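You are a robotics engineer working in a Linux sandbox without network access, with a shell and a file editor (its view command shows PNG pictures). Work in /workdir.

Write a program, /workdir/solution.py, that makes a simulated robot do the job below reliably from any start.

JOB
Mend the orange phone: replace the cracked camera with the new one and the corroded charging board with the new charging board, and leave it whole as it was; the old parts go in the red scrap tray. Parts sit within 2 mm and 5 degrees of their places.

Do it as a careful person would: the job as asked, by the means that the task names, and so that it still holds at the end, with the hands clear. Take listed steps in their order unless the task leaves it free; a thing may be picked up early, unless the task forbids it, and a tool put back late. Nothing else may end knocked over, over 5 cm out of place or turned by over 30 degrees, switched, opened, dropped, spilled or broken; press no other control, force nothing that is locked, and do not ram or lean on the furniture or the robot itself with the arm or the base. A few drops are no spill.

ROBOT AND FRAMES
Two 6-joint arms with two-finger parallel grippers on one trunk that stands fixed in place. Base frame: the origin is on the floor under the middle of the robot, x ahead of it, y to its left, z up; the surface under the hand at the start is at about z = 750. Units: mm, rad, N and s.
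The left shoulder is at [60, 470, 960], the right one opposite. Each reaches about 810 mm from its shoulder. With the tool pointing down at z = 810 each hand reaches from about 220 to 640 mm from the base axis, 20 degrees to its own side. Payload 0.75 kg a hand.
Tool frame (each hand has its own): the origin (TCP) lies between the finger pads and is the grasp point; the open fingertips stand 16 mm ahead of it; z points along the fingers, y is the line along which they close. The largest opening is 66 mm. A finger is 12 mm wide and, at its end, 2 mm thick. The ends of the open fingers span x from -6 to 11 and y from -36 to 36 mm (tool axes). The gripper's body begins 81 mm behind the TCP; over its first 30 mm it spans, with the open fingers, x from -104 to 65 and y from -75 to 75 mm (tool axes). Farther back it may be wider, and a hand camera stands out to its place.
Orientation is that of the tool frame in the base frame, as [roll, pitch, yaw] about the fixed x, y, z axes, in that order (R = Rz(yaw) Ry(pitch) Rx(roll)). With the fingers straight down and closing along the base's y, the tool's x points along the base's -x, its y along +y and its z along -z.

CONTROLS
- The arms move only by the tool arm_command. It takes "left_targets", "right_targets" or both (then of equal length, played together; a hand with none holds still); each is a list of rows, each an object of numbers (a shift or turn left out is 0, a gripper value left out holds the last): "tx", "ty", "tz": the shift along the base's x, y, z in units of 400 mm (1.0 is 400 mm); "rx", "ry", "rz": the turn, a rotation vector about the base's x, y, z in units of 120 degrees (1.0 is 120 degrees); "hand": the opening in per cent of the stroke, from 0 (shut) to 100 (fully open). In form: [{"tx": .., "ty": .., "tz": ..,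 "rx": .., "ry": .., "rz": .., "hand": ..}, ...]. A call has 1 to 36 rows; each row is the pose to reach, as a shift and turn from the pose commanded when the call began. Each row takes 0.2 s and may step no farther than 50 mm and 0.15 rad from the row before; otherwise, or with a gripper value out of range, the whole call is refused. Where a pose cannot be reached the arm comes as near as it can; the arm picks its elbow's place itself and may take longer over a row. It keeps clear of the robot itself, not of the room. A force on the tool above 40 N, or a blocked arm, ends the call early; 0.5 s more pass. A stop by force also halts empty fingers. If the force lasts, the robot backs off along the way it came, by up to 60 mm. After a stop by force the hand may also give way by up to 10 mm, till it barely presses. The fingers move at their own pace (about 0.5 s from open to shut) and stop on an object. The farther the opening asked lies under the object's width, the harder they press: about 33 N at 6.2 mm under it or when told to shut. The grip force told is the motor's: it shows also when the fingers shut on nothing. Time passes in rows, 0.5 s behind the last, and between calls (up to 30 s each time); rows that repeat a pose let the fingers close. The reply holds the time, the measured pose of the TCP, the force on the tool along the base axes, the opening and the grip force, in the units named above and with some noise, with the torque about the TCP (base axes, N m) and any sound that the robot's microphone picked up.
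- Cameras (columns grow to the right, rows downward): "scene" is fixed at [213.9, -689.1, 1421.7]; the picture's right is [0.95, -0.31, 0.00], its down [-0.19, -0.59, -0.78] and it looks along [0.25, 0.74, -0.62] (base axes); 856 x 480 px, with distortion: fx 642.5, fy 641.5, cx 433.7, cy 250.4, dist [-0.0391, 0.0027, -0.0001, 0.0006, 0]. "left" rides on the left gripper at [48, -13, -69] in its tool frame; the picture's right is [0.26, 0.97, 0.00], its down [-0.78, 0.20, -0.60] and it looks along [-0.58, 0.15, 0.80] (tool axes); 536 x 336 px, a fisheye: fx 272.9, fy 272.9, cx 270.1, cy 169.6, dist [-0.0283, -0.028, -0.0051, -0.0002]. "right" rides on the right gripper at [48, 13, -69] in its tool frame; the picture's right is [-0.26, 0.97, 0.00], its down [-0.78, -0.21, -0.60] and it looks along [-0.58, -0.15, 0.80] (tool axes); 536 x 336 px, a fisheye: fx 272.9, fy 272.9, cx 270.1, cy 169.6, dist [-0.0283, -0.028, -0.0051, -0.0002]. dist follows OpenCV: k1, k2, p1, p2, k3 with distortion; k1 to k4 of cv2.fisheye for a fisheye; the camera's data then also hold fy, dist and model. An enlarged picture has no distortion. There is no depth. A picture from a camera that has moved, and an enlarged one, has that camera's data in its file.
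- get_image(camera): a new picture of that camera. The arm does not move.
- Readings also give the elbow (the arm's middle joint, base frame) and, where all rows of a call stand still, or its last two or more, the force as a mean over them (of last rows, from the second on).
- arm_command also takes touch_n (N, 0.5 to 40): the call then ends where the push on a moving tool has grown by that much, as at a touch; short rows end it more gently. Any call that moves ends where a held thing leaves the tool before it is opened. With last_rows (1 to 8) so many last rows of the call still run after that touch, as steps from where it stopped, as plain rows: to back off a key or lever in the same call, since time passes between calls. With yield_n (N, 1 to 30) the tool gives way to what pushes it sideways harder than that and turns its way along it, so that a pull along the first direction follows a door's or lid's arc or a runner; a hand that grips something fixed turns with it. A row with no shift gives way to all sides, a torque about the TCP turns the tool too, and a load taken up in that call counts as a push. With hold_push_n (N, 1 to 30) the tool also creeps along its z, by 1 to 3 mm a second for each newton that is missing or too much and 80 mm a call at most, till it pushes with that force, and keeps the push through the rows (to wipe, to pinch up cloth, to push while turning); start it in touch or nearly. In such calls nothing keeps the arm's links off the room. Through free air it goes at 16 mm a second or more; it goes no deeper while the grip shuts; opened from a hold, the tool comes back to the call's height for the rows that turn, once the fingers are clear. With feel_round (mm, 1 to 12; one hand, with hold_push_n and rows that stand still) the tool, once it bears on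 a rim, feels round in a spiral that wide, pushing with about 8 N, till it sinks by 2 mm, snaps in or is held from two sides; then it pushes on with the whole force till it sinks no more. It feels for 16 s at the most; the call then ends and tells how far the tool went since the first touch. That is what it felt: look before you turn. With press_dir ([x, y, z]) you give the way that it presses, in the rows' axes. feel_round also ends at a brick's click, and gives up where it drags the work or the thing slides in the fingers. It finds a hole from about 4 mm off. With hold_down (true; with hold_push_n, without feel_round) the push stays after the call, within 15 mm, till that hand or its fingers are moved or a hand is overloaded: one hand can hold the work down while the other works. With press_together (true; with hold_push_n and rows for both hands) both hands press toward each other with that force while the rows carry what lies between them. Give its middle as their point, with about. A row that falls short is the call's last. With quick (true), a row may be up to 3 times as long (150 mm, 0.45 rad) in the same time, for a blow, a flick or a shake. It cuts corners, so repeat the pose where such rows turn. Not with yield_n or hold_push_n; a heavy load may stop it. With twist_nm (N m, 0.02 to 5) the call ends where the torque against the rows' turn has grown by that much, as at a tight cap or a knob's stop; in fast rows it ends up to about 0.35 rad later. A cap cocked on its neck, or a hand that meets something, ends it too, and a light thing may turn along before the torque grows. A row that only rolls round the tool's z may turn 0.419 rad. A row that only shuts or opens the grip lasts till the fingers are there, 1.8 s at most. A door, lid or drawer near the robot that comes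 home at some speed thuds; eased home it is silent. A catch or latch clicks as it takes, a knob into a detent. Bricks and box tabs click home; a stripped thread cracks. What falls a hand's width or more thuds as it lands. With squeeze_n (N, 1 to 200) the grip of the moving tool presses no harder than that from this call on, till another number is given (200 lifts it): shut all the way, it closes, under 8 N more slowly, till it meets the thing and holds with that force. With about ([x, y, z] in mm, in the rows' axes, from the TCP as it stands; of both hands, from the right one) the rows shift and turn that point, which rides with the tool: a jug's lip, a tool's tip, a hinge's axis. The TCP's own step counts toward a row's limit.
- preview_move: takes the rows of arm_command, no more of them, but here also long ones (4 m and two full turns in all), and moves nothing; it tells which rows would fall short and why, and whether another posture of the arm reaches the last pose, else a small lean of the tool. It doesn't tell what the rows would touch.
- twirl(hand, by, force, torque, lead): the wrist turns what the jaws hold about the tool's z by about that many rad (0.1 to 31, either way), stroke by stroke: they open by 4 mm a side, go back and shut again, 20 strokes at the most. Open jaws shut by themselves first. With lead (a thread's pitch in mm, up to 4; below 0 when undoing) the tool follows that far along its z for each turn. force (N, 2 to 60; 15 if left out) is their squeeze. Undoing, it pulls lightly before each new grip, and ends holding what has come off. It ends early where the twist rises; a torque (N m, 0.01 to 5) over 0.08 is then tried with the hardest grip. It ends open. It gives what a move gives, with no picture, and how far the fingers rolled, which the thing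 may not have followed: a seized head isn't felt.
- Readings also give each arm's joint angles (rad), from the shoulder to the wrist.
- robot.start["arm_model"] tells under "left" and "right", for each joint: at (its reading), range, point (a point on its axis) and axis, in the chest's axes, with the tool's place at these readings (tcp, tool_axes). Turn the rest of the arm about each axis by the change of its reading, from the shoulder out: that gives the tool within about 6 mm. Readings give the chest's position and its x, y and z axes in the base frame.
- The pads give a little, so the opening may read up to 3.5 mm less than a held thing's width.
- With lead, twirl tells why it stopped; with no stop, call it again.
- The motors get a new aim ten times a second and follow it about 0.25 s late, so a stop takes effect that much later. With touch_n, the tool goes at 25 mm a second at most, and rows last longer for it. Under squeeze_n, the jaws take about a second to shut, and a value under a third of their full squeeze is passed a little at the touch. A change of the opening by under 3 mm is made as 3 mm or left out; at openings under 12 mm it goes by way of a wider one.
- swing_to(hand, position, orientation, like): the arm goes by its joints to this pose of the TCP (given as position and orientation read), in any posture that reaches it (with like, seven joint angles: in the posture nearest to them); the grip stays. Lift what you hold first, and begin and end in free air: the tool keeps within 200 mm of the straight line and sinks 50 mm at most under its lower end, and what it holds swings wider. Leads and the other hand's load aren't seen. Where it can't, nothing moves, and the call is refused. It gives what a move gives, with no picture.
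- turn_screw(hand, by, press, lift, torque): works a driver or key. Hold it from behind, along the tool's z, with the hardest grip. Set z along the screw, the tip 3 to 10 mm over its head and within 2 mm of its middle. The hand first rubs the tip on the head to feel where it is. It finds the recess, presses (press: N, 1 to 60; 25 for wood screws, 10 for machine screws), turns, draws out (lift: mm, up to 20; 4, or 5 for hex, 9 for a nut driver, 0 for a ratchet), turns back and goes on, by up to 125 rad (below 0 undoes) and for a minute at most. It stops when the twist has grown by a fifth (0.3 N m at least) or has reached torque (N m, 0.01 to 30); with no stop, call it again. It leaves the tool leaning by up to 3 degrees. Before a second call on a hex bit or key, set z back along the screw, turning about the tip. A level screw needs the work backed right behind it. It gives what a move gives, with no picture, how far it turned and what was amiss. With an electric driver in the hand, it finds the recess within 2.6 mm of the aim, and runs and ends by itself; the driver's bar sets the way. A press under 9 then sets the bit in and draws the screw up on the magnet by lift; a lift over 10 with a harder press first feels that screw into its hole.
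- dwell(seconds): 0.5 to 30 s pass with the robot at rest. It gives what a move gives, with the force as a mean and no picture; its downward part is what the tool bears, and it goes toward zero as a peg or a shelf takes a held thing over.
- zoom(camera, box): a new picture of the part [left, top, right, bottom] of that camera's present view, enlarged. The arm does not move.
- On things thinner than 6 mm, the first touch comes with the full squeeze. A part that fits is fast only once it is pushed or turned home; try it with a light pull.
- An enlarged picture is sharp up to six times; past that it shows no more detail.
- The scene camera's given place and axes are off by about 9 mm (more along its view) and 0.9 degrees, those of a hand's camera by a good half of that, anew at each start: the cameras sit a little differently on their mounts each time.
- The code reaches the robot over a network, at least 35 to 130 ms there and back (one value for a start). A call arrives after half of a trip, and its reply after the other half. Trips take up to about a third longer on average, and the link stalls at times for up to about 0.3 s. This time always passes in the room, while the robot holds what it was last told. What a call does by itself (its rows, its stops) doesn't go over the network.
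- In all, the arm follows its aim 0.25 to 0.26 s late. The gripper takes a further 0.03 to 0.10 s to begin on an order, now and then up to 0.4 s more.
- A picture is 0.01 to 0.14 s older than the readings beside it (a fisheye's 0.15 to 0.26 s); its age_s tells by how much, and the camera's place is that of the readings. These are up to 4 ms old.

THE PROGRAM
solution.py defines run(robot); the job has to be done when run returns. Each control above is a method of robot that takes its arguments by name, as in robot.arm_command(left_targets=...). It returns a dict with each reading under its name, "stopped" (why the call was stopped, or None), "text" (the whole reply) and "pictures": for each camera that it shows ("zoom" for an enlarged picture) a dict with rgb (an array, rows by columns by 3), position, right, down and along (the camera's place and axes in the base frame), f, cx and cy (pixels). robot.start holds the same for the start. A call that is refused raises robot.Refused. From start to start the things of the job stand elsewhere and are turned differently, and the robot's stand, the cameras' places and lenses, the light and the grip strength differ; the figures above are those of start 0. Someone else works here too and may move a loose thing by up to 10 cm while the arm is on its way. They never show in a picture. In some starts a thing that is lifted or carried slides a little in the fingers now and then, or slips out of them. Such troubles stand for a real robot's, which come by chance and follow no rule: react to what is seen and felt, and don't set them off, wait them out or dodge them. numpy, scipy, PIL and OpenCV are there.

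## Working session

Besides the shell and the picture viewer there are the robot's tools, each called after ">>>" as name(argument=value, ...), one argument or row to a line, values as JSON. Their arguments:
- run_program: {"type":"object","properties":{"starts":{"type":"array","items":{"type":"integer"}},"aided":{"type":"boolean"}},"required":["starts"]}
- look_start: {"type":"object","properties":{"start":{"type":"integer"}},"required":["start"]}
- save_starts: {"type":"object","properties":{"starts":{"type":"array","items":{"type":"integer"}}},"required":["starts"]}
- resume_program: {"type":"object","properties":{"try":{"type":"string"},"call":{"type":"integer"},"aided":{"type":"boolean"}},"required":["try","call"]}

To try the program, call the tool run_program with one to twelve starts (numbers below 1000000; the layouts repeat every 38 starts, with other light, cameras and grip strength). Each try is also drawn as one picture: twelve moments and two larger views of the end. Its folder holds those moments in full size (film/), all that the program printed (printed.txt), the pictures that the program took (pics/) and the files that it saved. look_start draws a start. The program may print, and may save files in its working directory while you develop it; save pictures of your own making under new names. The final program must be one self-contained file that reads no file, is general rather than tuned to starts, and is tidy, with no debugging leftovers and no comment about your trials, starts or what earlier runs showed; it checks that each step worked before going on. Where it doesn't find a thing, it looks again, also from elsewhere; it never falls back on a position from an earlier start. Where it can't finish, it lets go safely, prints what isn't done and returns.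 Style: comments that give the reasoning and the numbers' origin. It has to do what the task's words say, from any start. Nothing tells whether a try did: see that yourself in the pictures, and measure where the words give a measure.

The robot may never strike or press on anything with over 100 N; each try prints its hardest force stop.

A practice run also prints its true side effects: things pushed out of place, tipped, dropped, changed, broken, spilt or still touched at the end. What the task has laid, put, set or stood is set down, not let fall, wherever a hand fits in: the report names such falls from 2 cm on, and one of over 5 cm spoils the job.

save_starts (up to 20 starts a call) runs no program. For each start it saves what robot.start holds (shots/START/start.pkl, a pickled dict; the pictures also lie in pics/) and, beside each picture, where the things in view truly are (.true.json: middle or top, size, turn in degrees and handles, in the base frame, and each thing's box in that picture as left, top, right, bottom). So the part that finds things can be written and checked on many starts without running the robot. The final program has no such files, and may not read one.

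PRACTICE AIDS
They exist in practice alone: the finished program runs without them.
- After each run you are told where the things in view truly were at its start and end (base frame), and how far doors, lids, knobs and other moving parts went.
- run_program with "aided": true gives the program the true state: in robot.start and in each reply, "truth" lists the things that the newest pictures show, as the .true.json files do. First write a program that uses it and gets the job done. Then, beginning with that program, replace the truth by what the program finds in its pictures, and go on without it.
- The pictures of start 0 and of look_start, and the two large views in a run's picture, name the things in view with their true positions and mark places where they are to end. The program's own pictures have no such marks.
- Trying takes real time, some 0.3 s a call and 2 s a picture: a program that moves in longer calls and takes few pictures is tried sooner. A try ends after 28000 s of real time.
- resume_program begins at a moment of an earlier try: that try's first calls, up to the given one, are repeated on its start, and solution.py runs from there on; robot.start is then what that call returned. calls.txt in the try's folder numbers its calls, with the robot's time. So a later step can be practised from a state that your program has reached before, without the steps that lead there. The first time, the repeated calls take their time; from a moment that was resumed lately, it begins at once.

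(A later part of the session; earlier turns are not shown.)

```bash
cd /workdir && n=$(grep -n "STEP 7" runs/048_start37/out.txt | cut -d: -f1); tail -n +$n runs/048_start37/out.txt | grep -v "spot\|located" | cut -c1-170 | head -110 | tail -100; grep -B4 -A8 "MISHAP" runs/048_start1034/out.txt | grep -v "spot" | cut -c1-170
```

```text
[219]       settle 4 [0.34 0.45 1.08] [ 0.19 -0.07  0.09]
[220]    down [-1.18 -1.13 -1.5 ] [-0.28  0.22  0.04]
[221]       settle 1 [-0.3  -0.79  0.45] [ 0.27 -0.08  0.31]
[222] gripped 11.1 [-0.41  0.76  0.65]
[224] load new camera [-48.98 145.99  11.71] yaw -0.7 tilt 0.3 |true [-49. 146.  12.] -1 1 0.86 [ 0.78  0.01  0.11  0.02 -0.08 -0.01]
[228] load new camera [-50.19 145.93  25.47] yaw -0.5 tilt 0.5 |true [-50. 146.  26.] -1 1 0.88 [-0.17 -0.04  0.22 -0.02 -0.03  0.  ]
[231] load new camera [51.26 17.55 43.46] yaw 0.2 tilt 0.6 off [ 0.26  0.55 10.76] |true [51. 18. 44.] 0 0 0.78 [ 0.08  0.02 -0.12  0.07 -0.08 -0.01]
[234]       settle 2 [-0.16 -0.07 -1.26] [-0.27  0.13 -0.09]
[236] load new camera [51.12 17.06 40.77] yaw 0.1 tilt 0.4 off [0.12 0.06 8.07] |true [51. 17. 42.] 0 1 0.79 [ 0.08  0.01 -0.1   0.06 -0.05 -0.  ]
[239]       settle 2 [-0.26 -0.3   0.03] [-0.17  0.14 -0.04]
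[240] sunk new camera [51.13 17.51 33.22] yaw 0.1 tilt 0.4 off [0.13 0.51 0.52] |true [51. 17. 42.] 0 1 0.00
[241] bear 5 [ 0.03 -0.23 -0.22] [8.6 7.6 6.3]
[242] bear 9 [-0.78 -0.71 -0.82] [3.2 2.2 9.5]
[243] bear 14 [-0.64 -0.99 -1.05] [ 7.8  4.5 15.8]
[244] bear 20 [-0.61 -1.28 -1.21] [ 3.6  0.6 17.8]
[247] load new camera [51.24 17.5  33.09] yaw -1.8 tilt 2.9 off [0.24 0.5  0.39] |true [51. 17. 34.] -2 4 0.89 [ 0.41 -0.03  0.26 -0.11  0.18  0.01]
[250] load new camera [52.09 18.09 47.01] yaw -0.2 tilt 0.3 off [ 1.09  1.09 14.31] |true [51. 18. 48.] 0 2 0.74 [-0.05 -0.02  0.03 -0.06  0.06  0.01]
[253]       settle 2 [ 0.02 -0.46  0.07] [ 0.32 -0.2  -0.01]
[255] load new camera [51.43 17.3  39.51] yaw -0.1 tilt 0.4 off [0.43 0.3  6.81] |true [51. 17. 40.] 0 3 0.81 [ 0.02 -0.01 -0.03 -0.14  0.15  0.01]
[266]       settle 10 [-0.14  0.16  0.78] [-0.33  0.25 -0.05]
[267] sunk new camera [51.56 17.34 33.11] yaw 0.2 tilt 0.6 off [0.56 0.34 0.41] |true [51. 17. 40.] 0 3 1.00
[268] bear 5 [ 0.04 -0.34 -0.23] [9.1 8.6 6.1]
[269] bear 9 [-0.19 -0.73 -0.13] [ 0.  -1.5 10.3]
[270] bear 14 [ 0.04 -0.91 -0.28] [ 4.   3.1 15.8]
[271] bear 20 [ 0.07 -1.38 -0.52] [12.   8.7 20.8]
[274] load new camera [51.09 17.26 33.21] yaw -1.3 tilt 3.0 off [0.09 0.26 0.51] |true [50. 17. 34.] -1 3 0.88 [ 0.09 -0.01  0.04 -0.02 -0.03  0.  ]
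[280]       settle 0 [ 0.56 -0.01  0.59] [ 0.03 -0.18 -0.02]
[282] bear 9 [ 0.08 -0.22 -0.05] [ 1.8  2.  11. ]
[283] bear 15 [ 0.19 -0.39 -0.18] [ 9.8  7.8 16.1]
[284] bear 22 [ 0.3  -0.41 -0.38] [12.2  9.2 22.5]
[287] MISHAP the new camera does not click in
[296] inspected new camera [51.47 17.03 33.84] yaw -1.9 tilt 0.7 off [0.47 0.03 1.14] |true [51. 17. 34.] -2 0 0.97
[296] PLAN in the phone right grip [51. 17.] 0 lean 6 new camera [51.  17.  32.7] yaw 0.0 tilt 0.0 off [-0.  0.  0.]  2.8
[299] see new camera [51.44 16.97 33.83] yaw -1.9 tilt 0.7 off [ 0.44 -0.03  1.13] |true [51. 17. 34.] -2 0 0.91
[302] see new camera [51.44 17.11 33.82] yaw -1.8 tilt 0.7 off [0.44 0.11 1.12] |true [51. 17. 34.] -2 0 0.91
[304]       settle 1 [ 0.25 -0.06 -0.56] [ 0.08 -0.07 -0.12]
[305]    down [-0.95 -0.56 -1.81] [-0.37  0.35  0.01]
[307]       settle 2 [-0.03 -0.06  0.12] [ 0.17 -0.12 -0.15]
[308] gripped 11.1 [ 0.29  0.42 -0.  ]
[310] load new camera [51.5  17.77 34.01] yaw -1.7 tilt 0.9 off [0.5  0.77 1.31] |true [52. 18. 34.] -2 1 0.91 [-0.    0.05 -0.08  0.06 -0.05 -0.03]
[314] load new camera [50.67 17.38 45.6 ] yaw -1.9 tilt 1.1 off [-0.33  0.38 12.9 ] |true [51. 17. 46.] -2 1 0.86 [ 0.07 -0.01 -0.09  0.06 -0.12 -0.01]
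[317] load new camera [50.22 17.15 44.91] yaw -0.0 tilt 0.1 off [-0.78  0.15 12.21] |true [50. 17. 46.] 0 1 0.85 [ 0.05 -0.01 -0.08  0.06 -0.09 -0.01]
[319]       settle 1 [0.5  0.23 0.49] [-0.04 -0.02 -0.01]
[321] load new camera [50.34 16.76 39.21] yaw 0.1 tilt 0.4 off [-0.66 -0.24  6.51] |true [50. 17. 40.] 0 1 0.89 [-0.05 -0.    0.16 -0.01 -0.29 -0.  ]
[326]       settle 4 [-0.1   0.22  0.01] [ 0.25 -0.15 -0.02]
[327] sunk new camera [51.2  16.77 33.52] yaw 0.1 tilt 0.2 off [ 0.2  -0.23  0.82] |true [50. 17. 40.] 0 1 0.00
[328]    TEXT ['heard: snap']
[328] bear 5 [-0.25  0.14 -0.97] [-6.5 -6.9  4.2]
[332] see new camera [50.98 16.89 32.69] yaw -0.2 tilt 0.0 off [-0.02 -0.11 -0.01] |true [51. 17. 33.] 0 0 0.92
[332] ==== STEP 6 corroded charging board in the scrap tray real 814
[332] PLAN down on the way right grip [-48.   0.] 0 lean 0 corroded charging board [-90.21  74.75  -0.  ] yaw -0.0 tilt 0.0  7.5
[335] see corroded charging board [-21.94  -0.01  32.79] yaw 0.1 tilt 0.0 off [-0.09 -0.01 -0.01] |true [-22.   0.  33.] 0 0 0.92
[338] see corroded charging board [-21.93  -0.01  32.79] yaw 0.1 tilt 0.0 off [-0.08 -0.01 -0.01] |true [-22.   0.  33.] 0 0 0.93
[340]       settle 1 [ 0.23 -0.07 -0.74] [0.11 0.06 0.3 ]
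[341]    down [ 0.03 -0.52 -0.52] [-0.29 -0.06 -0.28]
[341]       settle 0 [-0.03  0.52  0.52] [0.29 0.06 0.28]
[342] gripped 18.9 [0.   0.51 0.01]
[344] load corroded charging board [-22.23   0.1   33.14] yaw 0.1 tilt 0.1 off [-0.38  0.1   0.34] |true [-22.   0.  33.] 0 0 0.93 [-0.39  0.09  0.13 -0.04  0.19  0.14]
[345]    TEXT ['heard: pop']
[348] load corroded charging board [-22.96  -0.42  45.63] yaw 0.1 tilt 0.2 off [-1.11 -0.42 12.83] |true [-23.  -1.  45.] 0 0 0.67 [ 0.    0.1   0.15 -0.01 -0.39  0.01]
[351] load corroded charging board [-90.47  74.5   24.29] yaw -0.1 tilt 0.3 |true [-90.  75.  24.] 0 0 0.93 [-0.02 -0.14 -0.16 -0.08  0.29 -0.02]
[352]       settle 0 [0.21 1.03 0.57] [-0.03 -0.15 -0.04]
[353] laid 0.3093184082727021
[357] see corroded charging board [-89.59  75.45   0.03] yaw 0.3 tilt 0.0 |true [-90.  76.   0.] 0 0 0.92
[357] PLAN in the scrap tray left grip [-48.   0.] 0 lean 6 corroded charging board [ 63.64 137.24   4.02] yaw -45.0 tilt 0.0  2.1
[367] mount [ 46.51  -9.28 -72.93] [ 0.18  0.04 -0.38] 0.9444444444444444
[368] squares [0.22 0.26 0.2  0.27 0.82 0.33 0.14 0.25 0.17]
[372] see corroded charging board [-89.81  75.5    0.06] yaw 0.2 tilt 0.1 |true [-90.  76.   0.] 0 0 0.87
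[375] see corroded charging board [-89.82  75.49   0.07] yaw 0.2 tilt 0.1 |true [-90.  76.   0.] 0 0 0.88
[377]       settle 1 [-0.15  0.22 -0.34] [ 0.13  0.04 -0.07]
[378]    down [-0.02 -1.34  0.53] [-0.42  0.01  0.18]
[378]       settle 0 [ 0.02  1.34 -0.53] [ 0.42 -0.01 -0.18]
[379] gripped 18.9 [-0.6 -0.5 -0.1]
[381] load corroded charging board [-89.02  73.62  -0.17] yaw 0.4 tilt 0.1 |true [-90.  74.   0.] 0 0 0.85 [ 1.01  0.11 -0.28  0.08  0.16 -0.03]
[385] load corroded charging board [-88.98  72.54  15.02] yaw 0.5 tilt 0.7 |true [-89.  73.  15.] 0 1 0.89 [-0.71 -0.03 -0.01  0.09 -0.42 -0.01]
[388] load corroded charging board [ 61.54 139.33  28.34] yaw -45.1 tilt 0.1 |true [ 62. 139.  28.] -45 1 0.92 [-0.09 -0.05  0.08 -0.26 -0.02  0.08]
[388] see scrap tray [ 58.2  138.44  -0.05] yaw -4.5 tilt 0.1 |true [ 59. 138.   0.] 265 0 0.98
[391]       settle 2 [-0.11  0.16 -0.6 ] [ 0.11  0.05 -0.05]
[392] laid -0.15085317705418433
[396] see corroded charging board [ 63.61 137.8    3.97] yaw -44.9 tilt 0.0 |true [ 64. 138.   4.] -45 0 0.90
[396] ==== STEP 5 new charging board in the phone real 937
[396] PLAN in the phone right grip [-48.   0.] 0 lean 6 new charging board [-21.85  -0.    32.8 ] yaw 0.0 tilt 0.0 off [-0. -0.  0.]  1.8
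[405] see new charging board [-110.32  144.29   11.02] yaw 0.1 tilt 0.0 |true [-111.  145.   11.] 0 0 0.95
[408] see new charging board [-110.61  144.32   11.06] yaw 0.1 tilt 0.1 |true [-111.  145.   11.] 0 0 0.90
[410]       settle 1 [-0.03  0.1  -0.98] [-0.05 -0.05  0.13]
[411]    down [ 0.23  0.07 -1.04] [ 0.11  0.08 -0.11]
[412]       settle 1 [0.41 1.25 0.43] [ 0.17 -0.2   0.15]
[413] gripped 18.9 [ 0.8  -0.18  0.13]
[415] load new charging board [-110.12  142.86   11.59] yaw -0.2 tilt 0.2 |true [-110.  144.   11.] 0 0 0.95 [-0.7  -0.    0.36 -0.07  0.03 -0.16]
[419] load new charging board [-110.29  142.03   25.06] yaw -0.3 tilt 0.3 |true [-110.  143.   25.] 0 0 0.95 [ 0.01 -0.   -0.05  0.09 -0.02 -0.01]
[422] load new charging board [-23.53   1.32  44.29] yaw 0.1 tilt 0.7 off [-1.68  1.32 11.49] |true [-24.   1.  45.] 0 0 0.60 [ 0.15 -0.   -0.16  0.01 -0.43  0.06]
[426]       settle 3 [-0.23  0.37  0.6 ] [ 0.15  0.03 -0.08]
[428] load new charging board [-21.23  -0.29  39.26] yaw -0.0 tilt 0.5 off [ 0.62 -0.29  6.46] |true [-21.   0.  39.] 0 1 0.56 [-0.12 -0.    0.15  0.03  0.48 -0.04]
[429]       settle 0 [-0.01 -0.11 -0.49] [0.17 0.03 0.13]
[430]    TEXT ['heard: snap']
[430] sunk new charging board [-21.42  -0.19  32.83] yaw -0.2 tilt 0.3 off [ 0.43 -0.19  0.03] |true [-21.   0.  39.] 0 1 0.00
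[434] see new charging board [-21.86  -0.06  32.77] yaw -0.1 tilt 0.0 off [-0.01 -0.06 -0.03] |true [-22.   0.  33.] 0 0 0.94
[434] ==== STEP 4 mainboard cover in the phone real 1012
[434] PLAN in the phone right grip [46.  0.] 0 lean 0 mainboard cover [46.   0.  33.1] yaw 0.0 tilt 0.0 off [-0.  0.  0.]  1.6
[438] see mainboard cover [  29.66 -165.08   -0.13] yaw 90.1 tilt 0.1 |true [  29. -166.    0.] 90 0 0.96
[272] located left [334.    -8.8  101.67] [ -2.15 -10.49   5.69] [-1.75  0.19  1.58] 0.78
[275]    TRUTH moved corroded charging board [360.0, -18.0, 752.0] -> [287.0, -27.0, 752.0] -88.0 0
[276] located left [337.67 -10.96  41.31] [-1.35 -0.49 -0.5 ] [-0.3  -0.17 -0.18] 0.94
[276] see corroded charging board [-88.33  81.13   0.04] yaw -0.1 tilt 0.0 |true [-163.   67.    0.] 2 0 0.22
[276] MISHAP the corroded charging board is not where it was
[282] located left [351.12  30.71  71.17] [-0.49  0.1  -0.02] [ 0.04 -0.01 -0.07] 0.83
[285] located left [324.41   4.98  72.37] [ 0.35 -0.53 -0.05] [ 0.21 -0.01  0.05] 0.78
```

```bash
cd /workdir && ls src dev | head -80 && wc -l src/*.py && cat src/f_job.py
```

```text
dev:
aft.sh
after.py
an1.py
an2.py
an3.py
an4.py
an5.py
an6.py
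an7.py
ba.py
ba2.py
base.py
build.py
cal1.py
cal2.py
cal3.py
cal4.py
common.py
common_old.py
drops.py
drops2.py
drops3.py
ed.py
findtest.py
fingerba.py
harness.py
harness_old.py
kin.py
left1.py
left2.py
lib.py
loadtest.py
mont.py
near.py
near2.py
off.py
plot.py
replay.py
res1.py
sag.py
slips.py
spec.pkl
spec.py
spec2.pkl
sum4.py
sum6.py
t.py
tails.py
tails2.py
vis.py
x1.py
x2.py
x3.py
x4.py
x5.py
x6.py
x7.py
zs.py

src:
a_head.py
c_vision.py
c_wshapes.py
c_xmodel.py
d_arm.py
e_hand.py
f_job.py
  123 src/a_head.py
  210 src/c_vision.py
  228 src/c_wshapes.py
  137 src/c_xmodel.py
  281 src/d_arm.py
  148 src/e_hand.py
  712 src/f_job.py
 1839 total


# ---------------------------------------------------------------- the parts and how they are held

class Grip:
    """A way to hold a part: the frame between the fingertips and the tool's pose, in the part's frame."""

    def __init__(self, frame, width, lean, cost):
        self.frame, self.width, self.cost = frame, width, cost
        self.opening = min(STROKE, width + 7)
        self.shut = width - 8  # gives the full squeeze; fingers that shut farther would fling a part that slips
        # A leaning fingertip holds near its lower corner, and that corner must not go any deeper.
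        axes = facing(0, lean)
        touch = axes @ (TIPS + (0.14 * lean / DEG, 0, 0))
        self.tool = frame @ pose((-touch[0], 0, -(axes @ (TIPS + (5, 0, 0)))[2]), axes)


class Part:
    """A thing of the job and where it was last seen."""

    def __init__(self, name, shape, sides=(), least=0.55):
        """Each of the sides to hold it by is (x, y, z, yaw, width, cost). Least is the share of edges that shows it."""
        self.name, self.shape, self.least = name, shape, least
        # Each 6 degrees of lean give the arm 20 mm more reach; the most leaves little of a fingertip to hold with.
        self.grips = [Grip(flat(x, y, z, (yaw + flip) * DEG), width, lean * DEG, cost + 12 * (lean > 24))
                      for x, y, z, yaw, width, cost in sides for flip in (0, 180) for lean in range(0, 31, 6)]
        self.gate = 53 + np.ptp(shape.corners[:, 1]) / 2  # this far to the phone's side it is clear of the holder
        self.place = None
        self.sure = False  # it has been measured where it lies
        self.sightings = []  # (share of edges, pose) while it is being sought

    def accept(self):
        """Take the best sighting for the part's place."""
        if not self.sightings:
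            raise Trouble(f"the {self.name} is nowhere to be seen")
        self.place, self.sure, self.sightings = max(self.sightings, key=lambda s: s[0])[1], True, []

    @property
    def middle(self):
        return carry(self.place, self.shape.foot)

    def agrees(self, place, other, mm):
        """Whether two poses of the part differ by less than this, in shift and in the turn of its rim."""
        foot = pose(self.shape.foot)
        miss = gap(place @ foot, other @ foot)
        return norm(miss[:3]) < mm and norm(miss[3:]) * self.shape.radius < mm


# The tips go to about 2 mm over a part's underside, so they stay clear of what it lies on. The
# first sides are those that leave room in the phone; the others serve where these are blocked.
BACK_SIDES = [(0, 0, 35.3, 0, 64, 0), (-25, 0, 35.3, 0, 64, 4), (25, 0, 35.3, 0, 64, 4)]
BATTERY_SIDES = [(-5, 0, 35, 0, 54, 0), (-22, 0, 35, 0, 54, 4), (12, 0, 35, 0, 54, 4), (-5, 0, 35, 90, 62, 5)]
SPEAKER_SIDES = [(-50.7, 0, 35, 0, 58, 0), *((-50.7, y, 35, 90, 26, 4 + abs(y) / 10) for y in (0, -18, 18))]
COVER_SIDES = [(46, 0, 35, 0, 58, 0), *((46, y, 35, 90, 36, 4 + abs(y) / 10) for y in (0, -18, 18))]
CAMERA_SIDES = [(51, 17, 34.4, 0, 12, 0), (51, 17, 34.4, 90, 12, 1)]
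BOARD_SIDES = [(-48, 0, 34.4, 0, 20, 0), (-52.5, 0, 34.4, 90, 18, 20)]  # by its steel can, or by can and port


# ---------------------------------------------------------------- the job

ASIDE, BETWEEN, SCRAP, SEAT = "aside", "down on the way", "in the scrap tray", "in the phone"
TRAY_FLOOR, PAD, PEDESTAL = 4.0, 2.4, 11.0  # heights; the new parts wait on pedestals on a pad
LEVELS = (0.0, PAD, PEDESTAL)
CLEARLY = 0.73  # from two sides a part shows 0.8 to 1 of its edges, and what only resembles it 0.3 to 0.7
NEAR = spread((0.8, 0.6, 1.5), (0.8, 0.8, 0.5))
ROUND = spread((1.6, 1.6, 0.8), 1.5)  # of the fingers round a part, whose sides are 3 mm high
FINE = spread((0.3, 0.3, 0.9), (0.5, 0.5, 0.25))  # a seat draws a part in from 1.4 mm and 1 degree
BENCH = ((450, -120), (450, 30), (450, -270), (330, -120), (330, 100), (330, -330), (570, -150))  # places to look at
VOTES = 4  # the most that old pictures count for or against bare mat, since things may be moved
OVERHANG = (70, 42, 31)  # the bounds of the room under the phone and its jaws, with 3 mm to spare sideways
RELAY = 5.0  # what it is worth, in an arm's strain, not to set a part down on the way


class Job:
    def __init__(self, robot):
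        self.robot = robot
        self.sounds = []  # a part "snap"s as it clicks in and "pop"s as it comes out
        self.unexplained = 0  # pops that no pressing has undone
        self.hands = Hand(robot, "right", self.sounds), Hand(robot, "left", self.sounds)
        self.hand = None  # the one at work; the other is parked
        self.back = Part("phone back", BACK, BACK_SIDES)
        self.battery = Part("battery", BATTERY, BATTERY_SIDES)
        self.speaker = Part("speaker housing", SPEAKER, SPEAKER_SIDES)
        self.cover = Part("mainboard cover", COVER, COVER_SIDES)
        self.old_camera = Part("cracked camera", CAMERA, CAMERA_SIDES)
        self.new_camera = Part("new camera", CAMERA, CAMERA_SIDES)
        self.old_board = Part("corroded charging board", BOARD, BOARD_SIDES, 0.42)  # stains hide its edges
        self.new_board = Part("new charging board", BOARD, BOARD_SIDES)
        self.tray = Part("scrap tray", TRAY)
        self.lids = [self.back, self.battery, self.speaker, self.cover]  # what has to come off first, in this order
        self.parts = [*self.lids, self.old_camera, self.old_board, self.new_camera, self.new_board, self.tray]
        self.phone = None  # the pose of the phone, and so of every part that sits in it
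        self.load = self.grip = self.hold = None  # the part in the hand, and its pose in the tool's frame
        self.mat = np.zeros((600, 600), int)  # the pictures' votes for bare mat, in squares of 2 mm

    # -- looking

    def scene(self, *without):
        """The models of all that is known, as (shape, pose)."""
        if self.load:
            self.load.place = self.hand.tool @ self.hold
        things = [(part.shape, part.place) for part in self.parts if part.place is not None and part not in without]
        return things + [(shape, self.phone) for shape in (HOLDER, CHASSIS) if self.phone is not None]

    def look(self, point=None, radius=0.0):
        """Take a wide picture, and a closer one of what lies round a point, and locate the hand by them."""
        boxes = [WIDE] if point is None else [WIDE, self.hand.box(point, radius + 10)]
        scene = self.scene()
        views = self.hand.locate([thing for thing in scene if thing[1] is self.phone], scene, boxes)
        ground = lattice(views[0].pose[:3, 3] * (1, 1, 0), 260, 2)
        colours = views[0].without(scene + [views[0].fingers])[views[0].cells(carry(inv(views[0].pose), ground))]
        self.mat[self.squares(ground)] += np.where(is_mat(colours), 2, -1) * np.isfinite(colours[:, 0])
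        self.mat = np.clip(self.mat, -VOTES, VOTES)
        return views

    @staticmethod
    def squares(points):
        return tuple(np.moveaxis(np.clip((points[..., :2] + (200, 600)) / 2, 0, 599).astype(int), -1, 0))

    def use(self, hand):
        """Bring this hand over the mat, after parking the other."""
        if hand is self.hand:
            return
        if self.hand:
            self.hand.park()
            if not hand.looks:  # both arms stand on one base
                hand.errors[6:12] = self.hand.errors[6:12]
        self.hand = hand
        middle = np.array(BENCH[0] + (0,)) if self.phone is None else self.phone[:3, 3]
        for x, y in ((-80, 50), (-20, 80), (-120, 0), (-120, 100), (-80, -80), (0, 200), (-120, -200)):
            try:
                hand.enter(middle + (x, y * hand.sign, 0))
                self.look()
                return
            except Mishap as mishap:
                print(f"Looking from elsewhere: {mishap}")
        raise Trouble(f"the {hand.side} hand does not find the mat")

    def watch(self, point, radius, height, turn):
        """Look at a point from this height and side, with either hand. No views if that fails."""
        for hand in sorted(self.hands, key=lambda hand: hand is not self.hand):
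            if hand.gaze(point, height, turn * DEG) is not None:
                self.use(hand)
                tool = hand.gaze(point, height, turn * DEG)
                try:
                    if tool is not None:
                        self.travel(tool, STROKE)
                        return self.look(point, radius)
                except Mishap as mishap:
                    print(f"Looking from elsewhere: {mishap}")
                    break
        return []

    def taken(self, part, place):
        """Whether this place is that of the part's twin: the old and the new look alike."""
        return any(other.shape is part.shape and other is not part and other.place is not None
                   and norm((carry(place, part.shape.foot) - other.middle)[:2]) < 9 for other in self.parts)

    def rests(self, part, place, views):
        """Whether the part could lie like this: not sunk into other things, nor higher over them than a pedestal."""
        if self.phone is None or part is self.tray:  # the holder is not known yet, and things lie in the tray
            return True
        sole, middle = carry(place, part.shape.sole), carry(place, part.shape.foot)
        core = middle + 0.6 * (sole - middle)  # its rim may be under the phone
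        for other in self.parts:  # a loose thing that is in its way may have been shoved aside
            if other.sure and other.place is not self.phone:
                if (Relief([(other.shape, other.place)], middle)(core) > np.maximum(core[:, 2], 0) + 3).any():
                    _, share = measure(views, self.scene(part, other), other.shape, other.place, spread(1, 1))
                    other.sure = share >= other.least
        relief = Relief(self.scene(part, *(other for other in self.parts if not other.sure)), middle)
        return (core[:, 2] < relief(core) - 3).mean() < 0.25 and relief.gap(sole) < PEDESTAL + 3

    def spot(self, part, views, middle, radius):
        """The places, best first, at which these pictures seem to show the part."""
        shape, scene, fallen = part.shape, self.scene(part), part.place is not None and part is not self.tray
        raised = BACK.foot[2] if self.phone is None else PEDESTAL if part.place is None and part.grips else 0.0
        sigma = spread((2.5, 2.5, 0.5), (0.5, 0.5, 3 + 50 / shape.radius)) + spread((0, 0, 2), (5, 5, 0)) * fallen

        def plausible(view, place):
            if part is self.tray:  # its outline alone is too like the pad's
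                floor = view.pixels(carry(inv(view.pose) @ place, 0.7 * shape.sole))
                return is_red(view.sample(floor[None])).mean() > 0.3
            return not self.taken(part, place)

        found = []
        for view in views:
            places = likely_places(view, shape, middle, radius, Relief(scene, middle), raised, fallen)
            for score, place in [p for p in places if plausible(view, p[1])][:5]:
                place, share = measure(views, scene, shape, place, sigma)
                note("spot", part, place, share, score)  #DEV
                if share > part.least - 0.05 and score > 0.35:
                    found.append((score + share, place))
        return [place for _, place in sorted(found, key=lambda f: -f[0])]

    def inspect(self, part, place):
        """Measure a part from two sides, which also gives its height. True if it is clearly, or still, there."""
        shape, views = part.shape, []
        middle = carry(place, shape.foot)
        for turn in (-25, 25, 0, -50):
            if len(views) < 2:
                views += self.watch(middle, shape.radius + 10, max(middle[2] + 25, 50, 1.2 * shape.radius), turn)[-1:]
        if not views:
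            return False
        scene = self.scene(part)
        guesses = [place] + self.spot(part, views[:1], middle, 25)[:2] + self.spot(part, views[1:], middle, 25)[:1]
        sight = middle - views[0].pose[:3, 3]
        guesses += [shifted(guess, sight * (level - carry(guess, shape.foot)[2]) / sight[2])
                    for guess in guesses[1:2] for level in (0, PEDESTAL) if part.grips and middle[2] < 15]
        sigma = spread(2, (4, 4, 3 + 30 / shape.radius))
        place, share = max((measure(views, scene, shape, guess, sigma) for guess in guesses), key=lambda m: m[1])
        if share < 0.85:  # a steep tilt takes a second go
            place, share = max((place, share), measure(views, scene, shape, place, sigma), key=lambda m: m[1])
        note("inspected", part, place, share)  #DEV
        # Nearly level and nearly at the height of something to lie on means that it lies on that.
        middle = carry(place, shape.foot)
        levels = (0,) if part is self.tray else (*LEVELS, Relief(scene, middle)(middle))
        level = min(levels, key=lambda level: abs(level - middle[2]))
        if part is self.tray or abs(level - middle[2]) < 1.4 and tilt_of(place) < 1.3 / shape.radius and level < 20:
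            place = flat(*middle[:2], level, yaw_of(place)) @ pose(-shape.foot)
            place, level_share = measure(views, scene, shape, place, spread((1, 1, 0.01), (0.01, 0.01, 2)))
            share = level_share if part is self.tray else max(share, level_share)
        if shape is CAMERA:  # it looks the same from all four sides, so it has turned least
            before = yaw_of(self.phone if part.place is None else part.place)
            quarters = np.round((before - yaw_of(place)) / (np.pi / 2))
            place = place @ flat(*shape.foot, quarters * np.pi / 2) @ pose(-shape.foot)
        if share >= part.least and not self.taken(part, place) and self.rests(part, place, views):
            part.sightings.append((share, place))
            if share >= CLEARLY or part.place is not None and part.agrees(place, part.place, 2):
                part.accept()
        return part.sure

    def search(self, parts, lookouts):
        """Look round these points, each from a given side, till all the parts are clearly seen."""
        for point, turn in lookouts:
            if not all(part.sure for part in parts):
                views = self.watch(point, 100, 100, turn)
                for part in parts:
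                    if not part.sure:
< truncated lines 316-484 >
... carry_all(np.array(way), points), np.arange(len(way))
        lifts = np.maximum(np.maximum(clearance - relief.gap(points), floor - points[..., 2].min(1)), 0)
        lifts = (lifts - pace * abs(steps[:, None] - steps)).max(1)  # no steeper than 45 degrees
        way = [shifted(tool, (0, 0, lift)) for tool, lift in zip(way, lifts)]
        hand.move(way[0], *way, pace=1.5 * pace, opening=opening)
        if lifts[-1] > 2:
            hand.move(goal, pace=10)

    def over(self, place, height):
        """The tool's pose that puts the load this high over a place."""
        return shifted(place @ inv(self.hold), (0, 0, height))

    def height(self, place):
        """How high the load's middle is over where it would be at a place."""
        return (carry(self.hand.tool @ self.hold, self.load.shape.foot) - carry(place, self.load.shape.foot))[2]

    def pick(self, part, grip):
        """Take a part, looking again on the way down, and lift it clear."""
        hand = self.hand

        def over(height):
            return shifted(part.place @ grip.tool, height * part.place[:3, 2])

        self.travel(over(24), grip.opening)
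        self.see(part)
        # The last way down is the shoulder's arc. It is centred where the tips pass the part's top
        # if they barely clear it, and otherwise near the end.
        depth, tight = part.shape.top - grip.frame[2, 3], grip.opening - grip.width < 5
        centred = depth if tight else 1.0
        for _ in range(4):
            hand.move(over(11), pace=5)
            self.see(part, mm=1)
            poised = shifted(over(centred), (depth + 1.5 - centred) * hand.slant())
            hand.move(poised, pace=2)
            hand.settle(poised, NEAR * (0.7 if tight else 1), 6, slanted=True)
            hand.sink(gap(hand.tool, over(0))[2])
            note("down", gap(hand.tool, over(0)))  #DEV
            # If it stays higher than this, a fingertip has landed on the part.
            if gap(hand.tool, over(0))[2] < depth - 0.8 and hand.settle(over(0), ROUND, 4, free=False):
                break
        else:
            part.sure = False
            raise Mishap(f"the fingers do not get round the {part.name}")
        before = hand.tool
        hand.fingers(grip.shut)
        note("gripped", hand.opening, gap(hand.tool, before)[:3])  #DEV
        if abs(hand.opening + 1.1 - grip.width) > 2:
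            part.sure = False
            raise Mishap(f"the fingers have missed the {part.name}")
        # The fingers have centred the part between them and turned it square. The jolt may have
        # moved the hand, most likely after they had it.
        miss = six(inv(before @ inv(grip.tool) @ grip.frame) @ part.place @ grip.frame) * (1, 0, 1, 1, 1, 0)
        self.load, self.grip, self.hold = part, grip, inv(grip.tool) @ grip.frame @ small(miss) @ inv(grip.frame)
        jolt = abs(gap(hand.tool, before)) / 2
        self.see_load(spread((0.5 + norm(jolt[:2]), 0.1, 0.15 + jolt[2]), (0.2, 0.2, 0.1)))
        # The soft arm pulls with about 1 N for each millimetre that it lags, till the clips let go.
        low = hand.tool
        for pull in (8, 14, 22, 30):
            hand.move(shifted(low, (0, 0, pull)), pace=pull / 8, free=False)
            if gap(hand.tool, low)[2] > 3:
                hand.move(shifted(low, (0, 0, 13)), pace=3)
                self.draw_out()
                return self.see_load()
        self.let_go()
        raise Mishap(f"the {part.name} does not come out")

    def draw_out(self):
        """Take a load that has fallen partly under the phone out sideways; going up would strip it off."""
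        sole = carry(inv(self.phone) @ self.hand.tool @ self.hold, self.load.shape.sole)
        side, under = np.sign(sole[:, 1].mean()), (abs(sole) < OVERHANG).all(1)
        if under.any():
            way = side * OVERHANG[1] - side * (side * sole[under, 1]).min()
            self.hand.move(shifted(self.hand.tool, way * self.phone[:3, 1]), pace=4, free=False)

    def let_go(self):
        """Open the fingers and draw them up, slowly while they are beside the part."""
        self.scene()
        self.hand.fingers(self.grip.opening)
        self.load = None
        self.hand.move(*(shifted(self.hand.tool, (0, 0, z)) for z in (2, 4, 6, 9, 14, 22)))

    def lay(self, goal, where):
        """Set the load down on the mat or in the tray, and see that it lies there."""
        hand, part = self.hand, self.load
        self.travel(self.over(goal, 24))
        views = self.see_load()
        if where == SCRAP:
            before = self.tray.place
            self.see(self.tray, views)
            goal = self.tray.place @ inv(before) @ goal
        hand.move(self.over(goal, 5), pace=6)
        hand.settle(self.over(goal, 5), spread(1.2, 1), 3)
        hand.move(self.over(goal, -0.7), pace=2, free=False)
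        for _ in range(3):
            if self.height(goal) > 0.8:
                hand.sink(self.height(goal) + 0.5)
        height = self.height(goal)
        note("laid", height)  #DEV
        self.let_go()
        if abs(height) > 2:
            part.sure = False
            self.mat[self.squares(lattice(part.middle, 0.7 * part.shape.radius + 4, 1))] = -VOTES
            raise Mishap(f"the {part.name} has come to rest on something")
        part.place = goal
        self.see(part)

    def seat(self):
        """Set the load in its place and push it home, aiming a little differently after each failure."""
        hand, part = self.hand, self.load
        self.travel(self.over(self.phone, 11))
        for attempt, nudge in enumerate(((0, 0), (0, 0), (0.9, 0), (-0.9, 0), (0, 0.9), (0, -0.9))):
            goal, snaps = shifted(self.phone, (*nudge, 0)), hand.sounds.count("snap")
            self.see_load()
            hand.move(self.over(goal, 7), pace=2)
            hand.settle(self.over(goal, 7), NEAR, 5)
            self.see_load()
            # It meets its clips 0.8 mm over its seat, and the last way down is the shoulder's arc.
            poised = shifted(self.over(goal, 0.8), 2 * hand.slant())
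            hand.move(poised, pace=1.5, free=False)
            hand.settle(poised, FINE, 10, slanted=True)
            hand.sink(self.height(goal) + 1)
            note("sunk", part, hand.tool @ self.hold, attempt)  #DEV
            if hand.sounds.count("snap") == snaps:
                hand.bear((5, 9) if part is self.back else (5, 9, 14, 20))  # any harder, and it slides in the fingers
            if hand.sounds.count("snap") > snaps:
                self.let_go()
                return self.confirm(part)
            self.see_load()
            # The fingers are better used on its top: the back takes a harder push than they pass on
            # by its sides, and a part that is held too deep stays up because the fingertips land first.
            rest = shifted(self.phone, (0, 0, np.clip(self.height(self.phone), 0.8, 0.8 + min(attempt, 2))))
            if (part is self.back or attempt) and part.agrees(hand.tool @ self.hold, rest, 1.3):
                self.let_go()
                if self.press(part):
                    return self.confirm(part)
                part.sure = False
                break
            hand.move(self.over(self.phone, 11), pace=2, free=False)
        raise Mishap(f"the {part.name} does not click in")

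    def press(self, part):
        """Press with the shut fingertips on a part that lies in its place. True if it clicks."""
        hand, snaps = self.hand, self.hand.sounds.count("snap")
        grips = [grip for grip in part.grips if not grip.cost]
        grip = grips[np.argmin([hand.strain(self.phone @ grip.tool) for grip in grips])]
        top = shifted(self.phone @ grip.tool, (0, 0, part.shape.top - grip.frame[2, 3]))
        self.travel(shifted(top, (0, 0, 15)), 0)
        self.look()
        hand.move(shifted(top, (0, 0, 4)), pace=3)
        hand.settle(shifted(top, (0, 0, 4)), spread(1, 1), 3)
        hand.move(shifted(top, (0, 0, -1.5)), pace=1.5, free=False)
        if hand.sounds.count("snap") == snaps:
            hand.bear((12, 20, 26, 32) if part is self.back else (9, 15, 22))
        hand.move(shifted(top, (0, 0, 20)), pace=4, free=False)
        hand.fingers(STROKE)
        return hand.sounds.count("snap") > snaps

    def confirm(self, part):
        """Check that a part which has clicked sits in its place."""
        part.place = self.phone
        self.see(part, mm=1)
        # One that rides on its seat's rim seems nearer than it is, so the bound is well under the job's 2 mm.
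        if not part.agrees(part.place, self.phone, 1 + part.shape.radius / 100):
            part.sure = False
            raise Mishap(f"the {part.name} sits awry")
        part.place = self.phone

    def loose(self):
        """How many parts lie in the phone unclipped: each of the six that is out accounts for one pop."""
        out = 6 - sum(part.place is self.phone for part in self.parts)
        return self.sounds.count("pop") - self.sounds.count("snap") - out - self.unexplained

    def secure(self):
        """Press home what has popped out unasked, the last put in first. Pressing a lid presses what is under it."""
        under = {self.back: self.parts[1:], self.cover: [self.new_camera], self.speaker: [self.new_board]}
        hidden = []
        for part in (*self.lids, self.new_board, self.old_board, self.new_camera):
            if part.place is self.phone and part not in hidden:
                hidden += under.get(part, [])
                if self.loose() > 0:
                    note("securing", part.name)  #DEV
                    tools = np.array([self.phone @ grip.tool for grip in part.grips])
                    self.use(min(self.hands, key=lambda hand: hand.strain(tools).min()))
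                    if not self.press(part):
                        self.see(part)
                        if part.place is not self.phone:
                            part.sure = False
                            self.bring(part, SEAT)
        if self.back.place is not self.phone or self.loose() < 0:
            self.unexplained += self.loose()

    def put_down(self):
        """Lower the load on to whatever is under it, and let go."""
        part = self.load
        sole = carry(self.hand.tool @ self.hold, part.shape.sole)
        drop = Relief(self.scene(part), sole[0]).gap(sole)
        self.hand.move(shifted(self.hand.tool, (0, 0, -drop)), pace=3, free=False)
        self.let_go()
        part.sure = False

    def recover(self):
        """After a mishap: get into free air, and put down whatever is still in the hand."""
        hand = self.hand
        if self.load:
            hand.fingers(self.grip.shut)
            if abs(hand.opening + 1.1 - self.grip.width) > 2:
                self.scene()
                self.load.sure, self.load = False, None
        if not self.load:
            hand.fingers(min(STROKE, hand.opening + 7))
        hand.move(shifted(hand.tool, (0, 0, min(8 if self.load else 25, 100 - hand.tool[2, 3]))), pace=3, free=False)
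        hand.reset()
        if self.load:
            self.see_load()
            self.grip = copy.copy(self.grip)
            self.grip.tool = inv(self.hold)
            places, liking = self.spots(self.load, BETWEEN)
            costs = self.costs(self.load, hand, [self.grip], places)[0] + liking
            self.lay(places[costs.argmin()], BETWEEN) if np.isfinite(costs).any() else self.put_down()

    def arrived(self, part, where):
        """Whether the part lies where it belongs."""
        if where == SEAT:
            return part.place is self.phone
        if where == ASIDE:
            return part.middle[2] < 1
        sole = carry(inv(self.tray.place) @ part.place, part.shape.sole)
        return bool((abs(sole) < (47, 59, TRAY.top)).all())

    def bring(self, part, where):
        """Get a part to where it belongs, taking up the work anew after each mishap."""
        shaken, failed = False, []
        for _ in range(16):
            try:
                if shaken:
                    self.recover()
                    shaken = False
                for thing in (self.tray, part, *self.parts):
                    if not thing.sure:
                        self.find(thing)
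                if where == SEAT:
                    self.secure()
                if self.arrived(part, where):
                    return
                hand, grip, goal, stage = self.plan(part, where, failed)
                failed.append((hand, grip))
                self.use(hand)
                self.pick(part, grip)
                self.seat() if stage == SEAT else self.lay(goal, stage)
                failed.clear()  # what failed where it lay before may work now
            except Mishap as mishap:
                print(f"Trying again: {mishap}")
                note("MISHAP", mishap)  #DEV
                shaken = True
        raise Trouble(f"the {part.name} could not be put {where}")

    def steps(self):
        """The leaflet's order: open the phone, change the camera, change the board, close it."""
        return ([(part, ASIDE) for part in self.lids]
                + [(self.old_camera, SCRAP), (self.new_camera, SEAT), (self.old_board, SCRAP), (self.new_board, SEAT)]
                + [(part, SEAT) for part in self.lids[::-1]])

    def review(self):
        """Check the end: no part is unclipped under the back, and no one has taken an old part out of the tray."""
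        if self.loose() > 0:
            self.bring(self.back, ASIDE)
            self.bring(self.back, SEAT)
        camera, board = self.old_camera, self.old_board
        # A board that lies on the camera (6 mm from middle to side) hides it, and then stands for both.
        hidden = Relief([(BOARD, board.place)], camera.middle, 6)(camera.middle) > 0
        self.tray.sure = False
        for part in [board] if hidden else [board, camera]:
            part.sure = False
            self.bring(part, SCRAP)

    def withdraw(self):
        """Put down what is still held, on the mat or else where it is, and take the hand away."""
        for unload in (self.recover, self.recover, self.put_down):
            try:
                if self.load:
                    unload()
                if self.hand:
                    self.hand.park()
                return
            except Mishap as mishap:
                print(f"While withdrawing: {mishap}")


def run(robot):
    job = Job(robot)
    steps = job.steps()
    try:
        job.survey()
        while steps:
            note("checkpoint", job, len(steps))  #DEV
            job.bring(*steps[0])
            steps.pop(0)
        note("checkpoint", job, 0)  #DEV
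        job.review()
        print("The phone is mended.")
    except (Trouble, Mishap) as trouble:
        left = "; ".join(f"{part.name} {where}" for part, where in steps) or "the last check"
        print(f"Stopped: {trouble}. Not done: {left}.")
        note("STOPPED", trouble)  #DEV
    finally:
        job.withdraw()
```

```bash
cd /workdir && sed -n 238,420p src/f_job.py
```

```text
                    if not part.sure:
                        any(self.inspect(part, place) for place in self.spot(part, views, point, 130)[:2])
        for part in parts:
            if not part.sure:
                part.accept()

    def find(self, part):
        """Find a part that is not where it was: it may have fallen, or have been moved by 10 cm."""
        middle = part.middle * (1, 1, 0)
        ways = ((0, 0, 0), (0, 0, -45), (0, 0, 45), (-60, 0, 0), (0, -70, -40), (0, 70, 0), (50, 0, 30), (0, 0, -90))
        self.inspect(part, part.place)
        self.search([part], [(middle + (x, y, 0), turn) for x, y, turn in ways])

    def survey(self):
        """Find the phone, and everything else that the job needs before it is opened."""
        self.hands[1].park()
        self.use(self.hands[0])
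        self.search([self.back], [(np.array([x, y, 0.0]), 0) for x, y in BENCH])
        # It is clamped level, at the height of its holder.
        place = flat(*self.back.middle[:2], 0, yaw_of(self.back.place))
        views = []
        for x, turn in ((-20, -60), (20, 0), (0, -30)):
            views += self.watch(carry(place, (x, 0, BACK.top)), BACK.radius, 65, turn)
        self.phone, share = measure(views, [], BACK, place, spread((1, 1, 0.001), (0.001, 0.001, 1)))
        note("phone", self.phone, share)  #DEV
        if share < self.back.least:
            raise Trouble("the phone does not show well enough to be measured")
        for part in [*self.lids, self.old_camera, self.old_board]:
            part.place, part.sure = self.phone, True
        around = ((-60, 140), (60, 140), (-150, 60), (-60, -140), (60, -140), (-150, -60), (-130, 200), (30, 220))
        lookouts = [(self.phone[:3, 3] + (x, y, 0), turn) for turn in (0, -35) for x, y in around]
        self.search([self.new_camera, self.new_board, self.tray], lookouts)

    def see(self, part, views=None, mm=2.5):
        """Measure a part again where it lies; it has not changed its height."""
        views = views or self.look(part.middle, part.shape.radius)
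        sigma = spread((mm, mm, 0.05), (0.05, 0.05, mm * (0.6 + 12 / part.shape.radius)))
        place, share = measure(views, self.scene(part), part.shape, part.place, sigma)
        note("see", part, place, share)  #DEV
        if share >= part.least and not (part.place is self.phone and part.agrees(place, self.phone, 0.8)):
            part.place = place
        elif share < part.least and part.place is not self.phone:  # in the phone, glare on its steel can hide a part
            part.sure = False
            raise Mishap(f"the {part.name} is not where it was")

    def see_load(self, sigma=spread((0.4, 0.05, 0.25), (0.2, 0.3, 0.05))):
        """Measure how the part sits in the fingers, for it may have slid or turned between them.

        Their faces keep it centred and square, so it is free only in their plane.
        """
        part, hand, frame = self.load, self.hand, self.grip.frame
        if abs(hand.opening + 1.1 - self.grip.width) > 2:  # the pads give by 1.1 mm
            raise Mishap(f"the fingers have lost the {part.name}")
        views = self.look(carry(hand.tool, TIPS), part.shape.radius)
        scene = self.scene(part)
        place, share = measure(views, scene, part.shape, part.place, sigma, frame)
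        if share < 0.85:
            slid = measure(views, scene, part.shape, part.place, spread((3, 0.05, 1.5), (1, 7, 0.05)), frame)
            if slid[1] > share + 0.12:
                place, share = slid
        note("load", part, place, share, six(inv(part.place @ frame) @ place @ frame))  #DEV
        if share > 0.4:
            self.hold = inv(hand.tool) @ place
        return views

    # -- planning

    def spots(self, part, where):
        """The poses in which the part could be put there, and what each costs."""
        shape = part.shape
        if where == SEAT:
            return self.phone[None], np.zeros(1)
        if where == SCRAP:
            middle, extent, margins, turns = self.tray.middle + (0, 0, TRAY_FLOOR), (55, 5), (3, 6), 24
        else:
            middle, extent, margins, turns = self.phone[:3, 3], (255, 15), (7, 15), 12
        feet = lattice(middle, *extent)
        yaws = yaw_of(self.phone) + np.linspace(0, 2 * np.pi, turns, endpoint=False)
        places = np.repeat([flat(0, 0, 0, yaw) @ pose(-shape.foot) for yaw in yaws], len(feet), 0)
        feet = np.tile(feet, (turns, 1))
        places[:, :3, 3] += feet
        sole = np.vstack([(shape.sole - shape.foot) * size + shape.foot for size in (1, 0.7, 0.35)])
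        points, scene = carry_all(places, sole), self.scene(part)
        under, around = (Relief(scene, middle, margin)(points) - middle[2] for margin in margins)
        free, roomy = (abs(under) < 1).all(1), (abs(around) < 1).all(1)
        if where == SCRAP:  # where little of the tray is within reach, the one old part may have to go on the other
            inside, rise = ((under > -1) & (under < 6)).all(1), under.max(1)
            places[:, 2, 3] += rise
            return places[inside], (norm(feet - middle, axis=1) / 60 + 1.5 * ~roomy + 3 * rise)[inside]
        # Bare mat, and not beyond the phone, where the hand would come near the leaflet.
        bare = cv2.morphologyEx((self.mat > 0).astype(np.uint8), cv2.MORPH_CLOSE, np.ones((4, 4), np.uint8))
        bare = cv2.erode(bare, np.ones((9, 9), np.uint8))
        free &= bare[self.squares(points)].all(1) & (feet[:, 0] < middle[0] + 50)
        abreast = abs((feet - middle) @ self.phone[:3, 1])  # the way on to the phone is by its side
        cost = norm(feet - part.middle, axis=1) / 100 + 2 * ~roomy + np.maximum(part.gate - abreast, 0) / 30
        if where == ASIDE:  # what both hands reach is kept free for passing parts on
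            farther = np.max([norm((feet - hand.shoulder)[:, :2], axis=1) for hand in self.hands], 0)
            cost += np.maximum(720 - farther, 0) / 30
        return places[free], cost[free]

    def costs(self, part, hand, grips, places):
        """For each grip and each pose of the part: the arm's strain, and how tight it is for the fingers."""
        exact, roomy = (Relief(self.scene(part), part.middle, margin) for margin in (0, 4))
        costs = []
        for grip in grips:
            tools = places @ grip.tool
            cost = hand.strain(tools)
            within = np.isfinite(cost)
            points = carry_all(tools[within], hand_points(grip.opening))
            # The soft arm bears a graze of 1 mm. As a last resort, a finger's sloping back may wedge a part free.
            graze, tight = np.maximum(-exact.gap(points), 0), np.clip(-roomy.gap(points), 0, 4)
            cost[within] += 8 * graze + np.select([graze > 14, graze > 1], [np.inf, 50]) + tight / 2
            costs.append(cost + grip.cost / 2)
        return np.array(costs)

    def plan(self, part, where, failed):
        """Choose hand, grip and goal. Where no one grip will do, the goal is a stop on the mat.

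        A hand and a side to hold by are liked less for each time that they have failed.
        """
        def table(places):
            return np.array([self.costs(part, hand, part.grips, places) for hand in self.hands])

        doubt = [[(hand is not self.hand) + 1.5 * sum(h is hand and (g.frame == grip.frame).all() for h, g in failed)
                  for grip in part.grips] for hand in self.hands]
        start = table(part.place[None]) + np.array(doubt)[..., None]
        goals, liking = self.spots(part, where)
        end = table(goals) + liking
        total = start + end
        if where != ASIDE and total.size and not total.min() < RELAY + start.min() + end.min():
            stops, liking = self.spots(part, BETWEEN)
            stop = table(stops)
            relayed = start + stop + liking + RELAY + (stop + end.min(2, keepdims=True)).min((0, 1))
            if relayed.min(initial=np.inf) < total.min():
                goals, total, where = stops, relayed, BETWEEN
        if not total.size or np.isinf(total.min()):
            raise Trouble(f"there is no way to take the {part.name} and put it {where}")
        hand, grip, goal = np.unravel_index(total.argmin(), total.shape)
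        note("plan", part, where, self.hands[hand].side, part.grips[grip], goals[goal], total.min())  #DEV
        return self.hands[hand], part.grips[grip], goals[goal], where

    # -- moving

    def gates(self, tools):
        """The poses beside the phone by which the load has to go from the one tool pose to the other.

        A load goes on or off the phone straight across a long side. If it slips there, it slides
        down lengthwise and stays face up; over the phone's end a narrow part rolls on its back.
        """
        middles = [carry(inv(self.phone) @ tool @ self.hold, self.load.shape.foot)[:2] for tool in tools]
        on = [(abs(middle) < CHASSIS.corners.max(0)[:2]).all() for middle in middles]
        side = np.copysign(self.load.gate, middles[on.index(False)][1]) if any(on) and not all(on) else 0
        return [shifted(tool, (side - y) * self.phone[:3, 1])
                for tool, (_, y) in zip(tools, middles) if abs(y) < abs(side)]

    def travel(self, goal, opening=None):
        """Go to a pose over whatever lies between. A load is carried low, so that it cannot fall far."""
        hand, way, stops = self.hand, [self.hand.tool], [goal]
        points, floor, clearance, pace = hand_points(max(hand.opening, opening or 0)), 55, 18, 25
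        if self.load:
            points, floor, clearance, pace = np.vstack([points, carry(self.hold, self.load.shape.sole)]), 24, 9, 12
            stops = self.gates(way + stops) + stops
        for stop in stops:  # the turn about the vertical is kept apart, so that it goes the way the wrist can
            start, turn = way[-1], heading_of(stop) - heading_of(way[-1])
            change = gap(shifted(stop, (0, 0, 0, 0, 0, -turn)), start)
            count = 1 + int(max(norm(change[:3]), 150 * abs(turn), 150 * norm(change[3:])) / pace)
            shares = np.arange(1, count + 1) / count
            way += [shifted(shifted(start, change * share), (0, 0, 0, 0, 0, turn * share)) for share in shares]
        relief = Relief(self.scene(self.load), (way[0][:3, 3] + goal[:3, 3]) / 2, pace - 2)
        points, steps = carry_all(np.array(way), points), np.arange(len(way))
        lifts = np.maximum(np.maximum(clearance - relief.gap(points), floor - points[..., 2].min(1)), 0)
        lifts = (lifts - pace * abs(steps[:, None] - steps)).max(1)  # no steeper than 45 degrees
        way = [shifted(tool, (0, 0, lift)) for tool, lift in zip(way, lifts)]
        hand.move(way[0], *way, pace=1.5 * pace, opening=opening)
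        if lifts[-1] > 2:
            hand.move(goal, pace=10)

    def over(self, place, height):
        """The tool's pose that puts the load this high over a place."""
        return shifted(place @ inv(self.hold), (0, 0, height))

    def height(self, place):
        """How high the load's middle is over where it would be at a place."""
```

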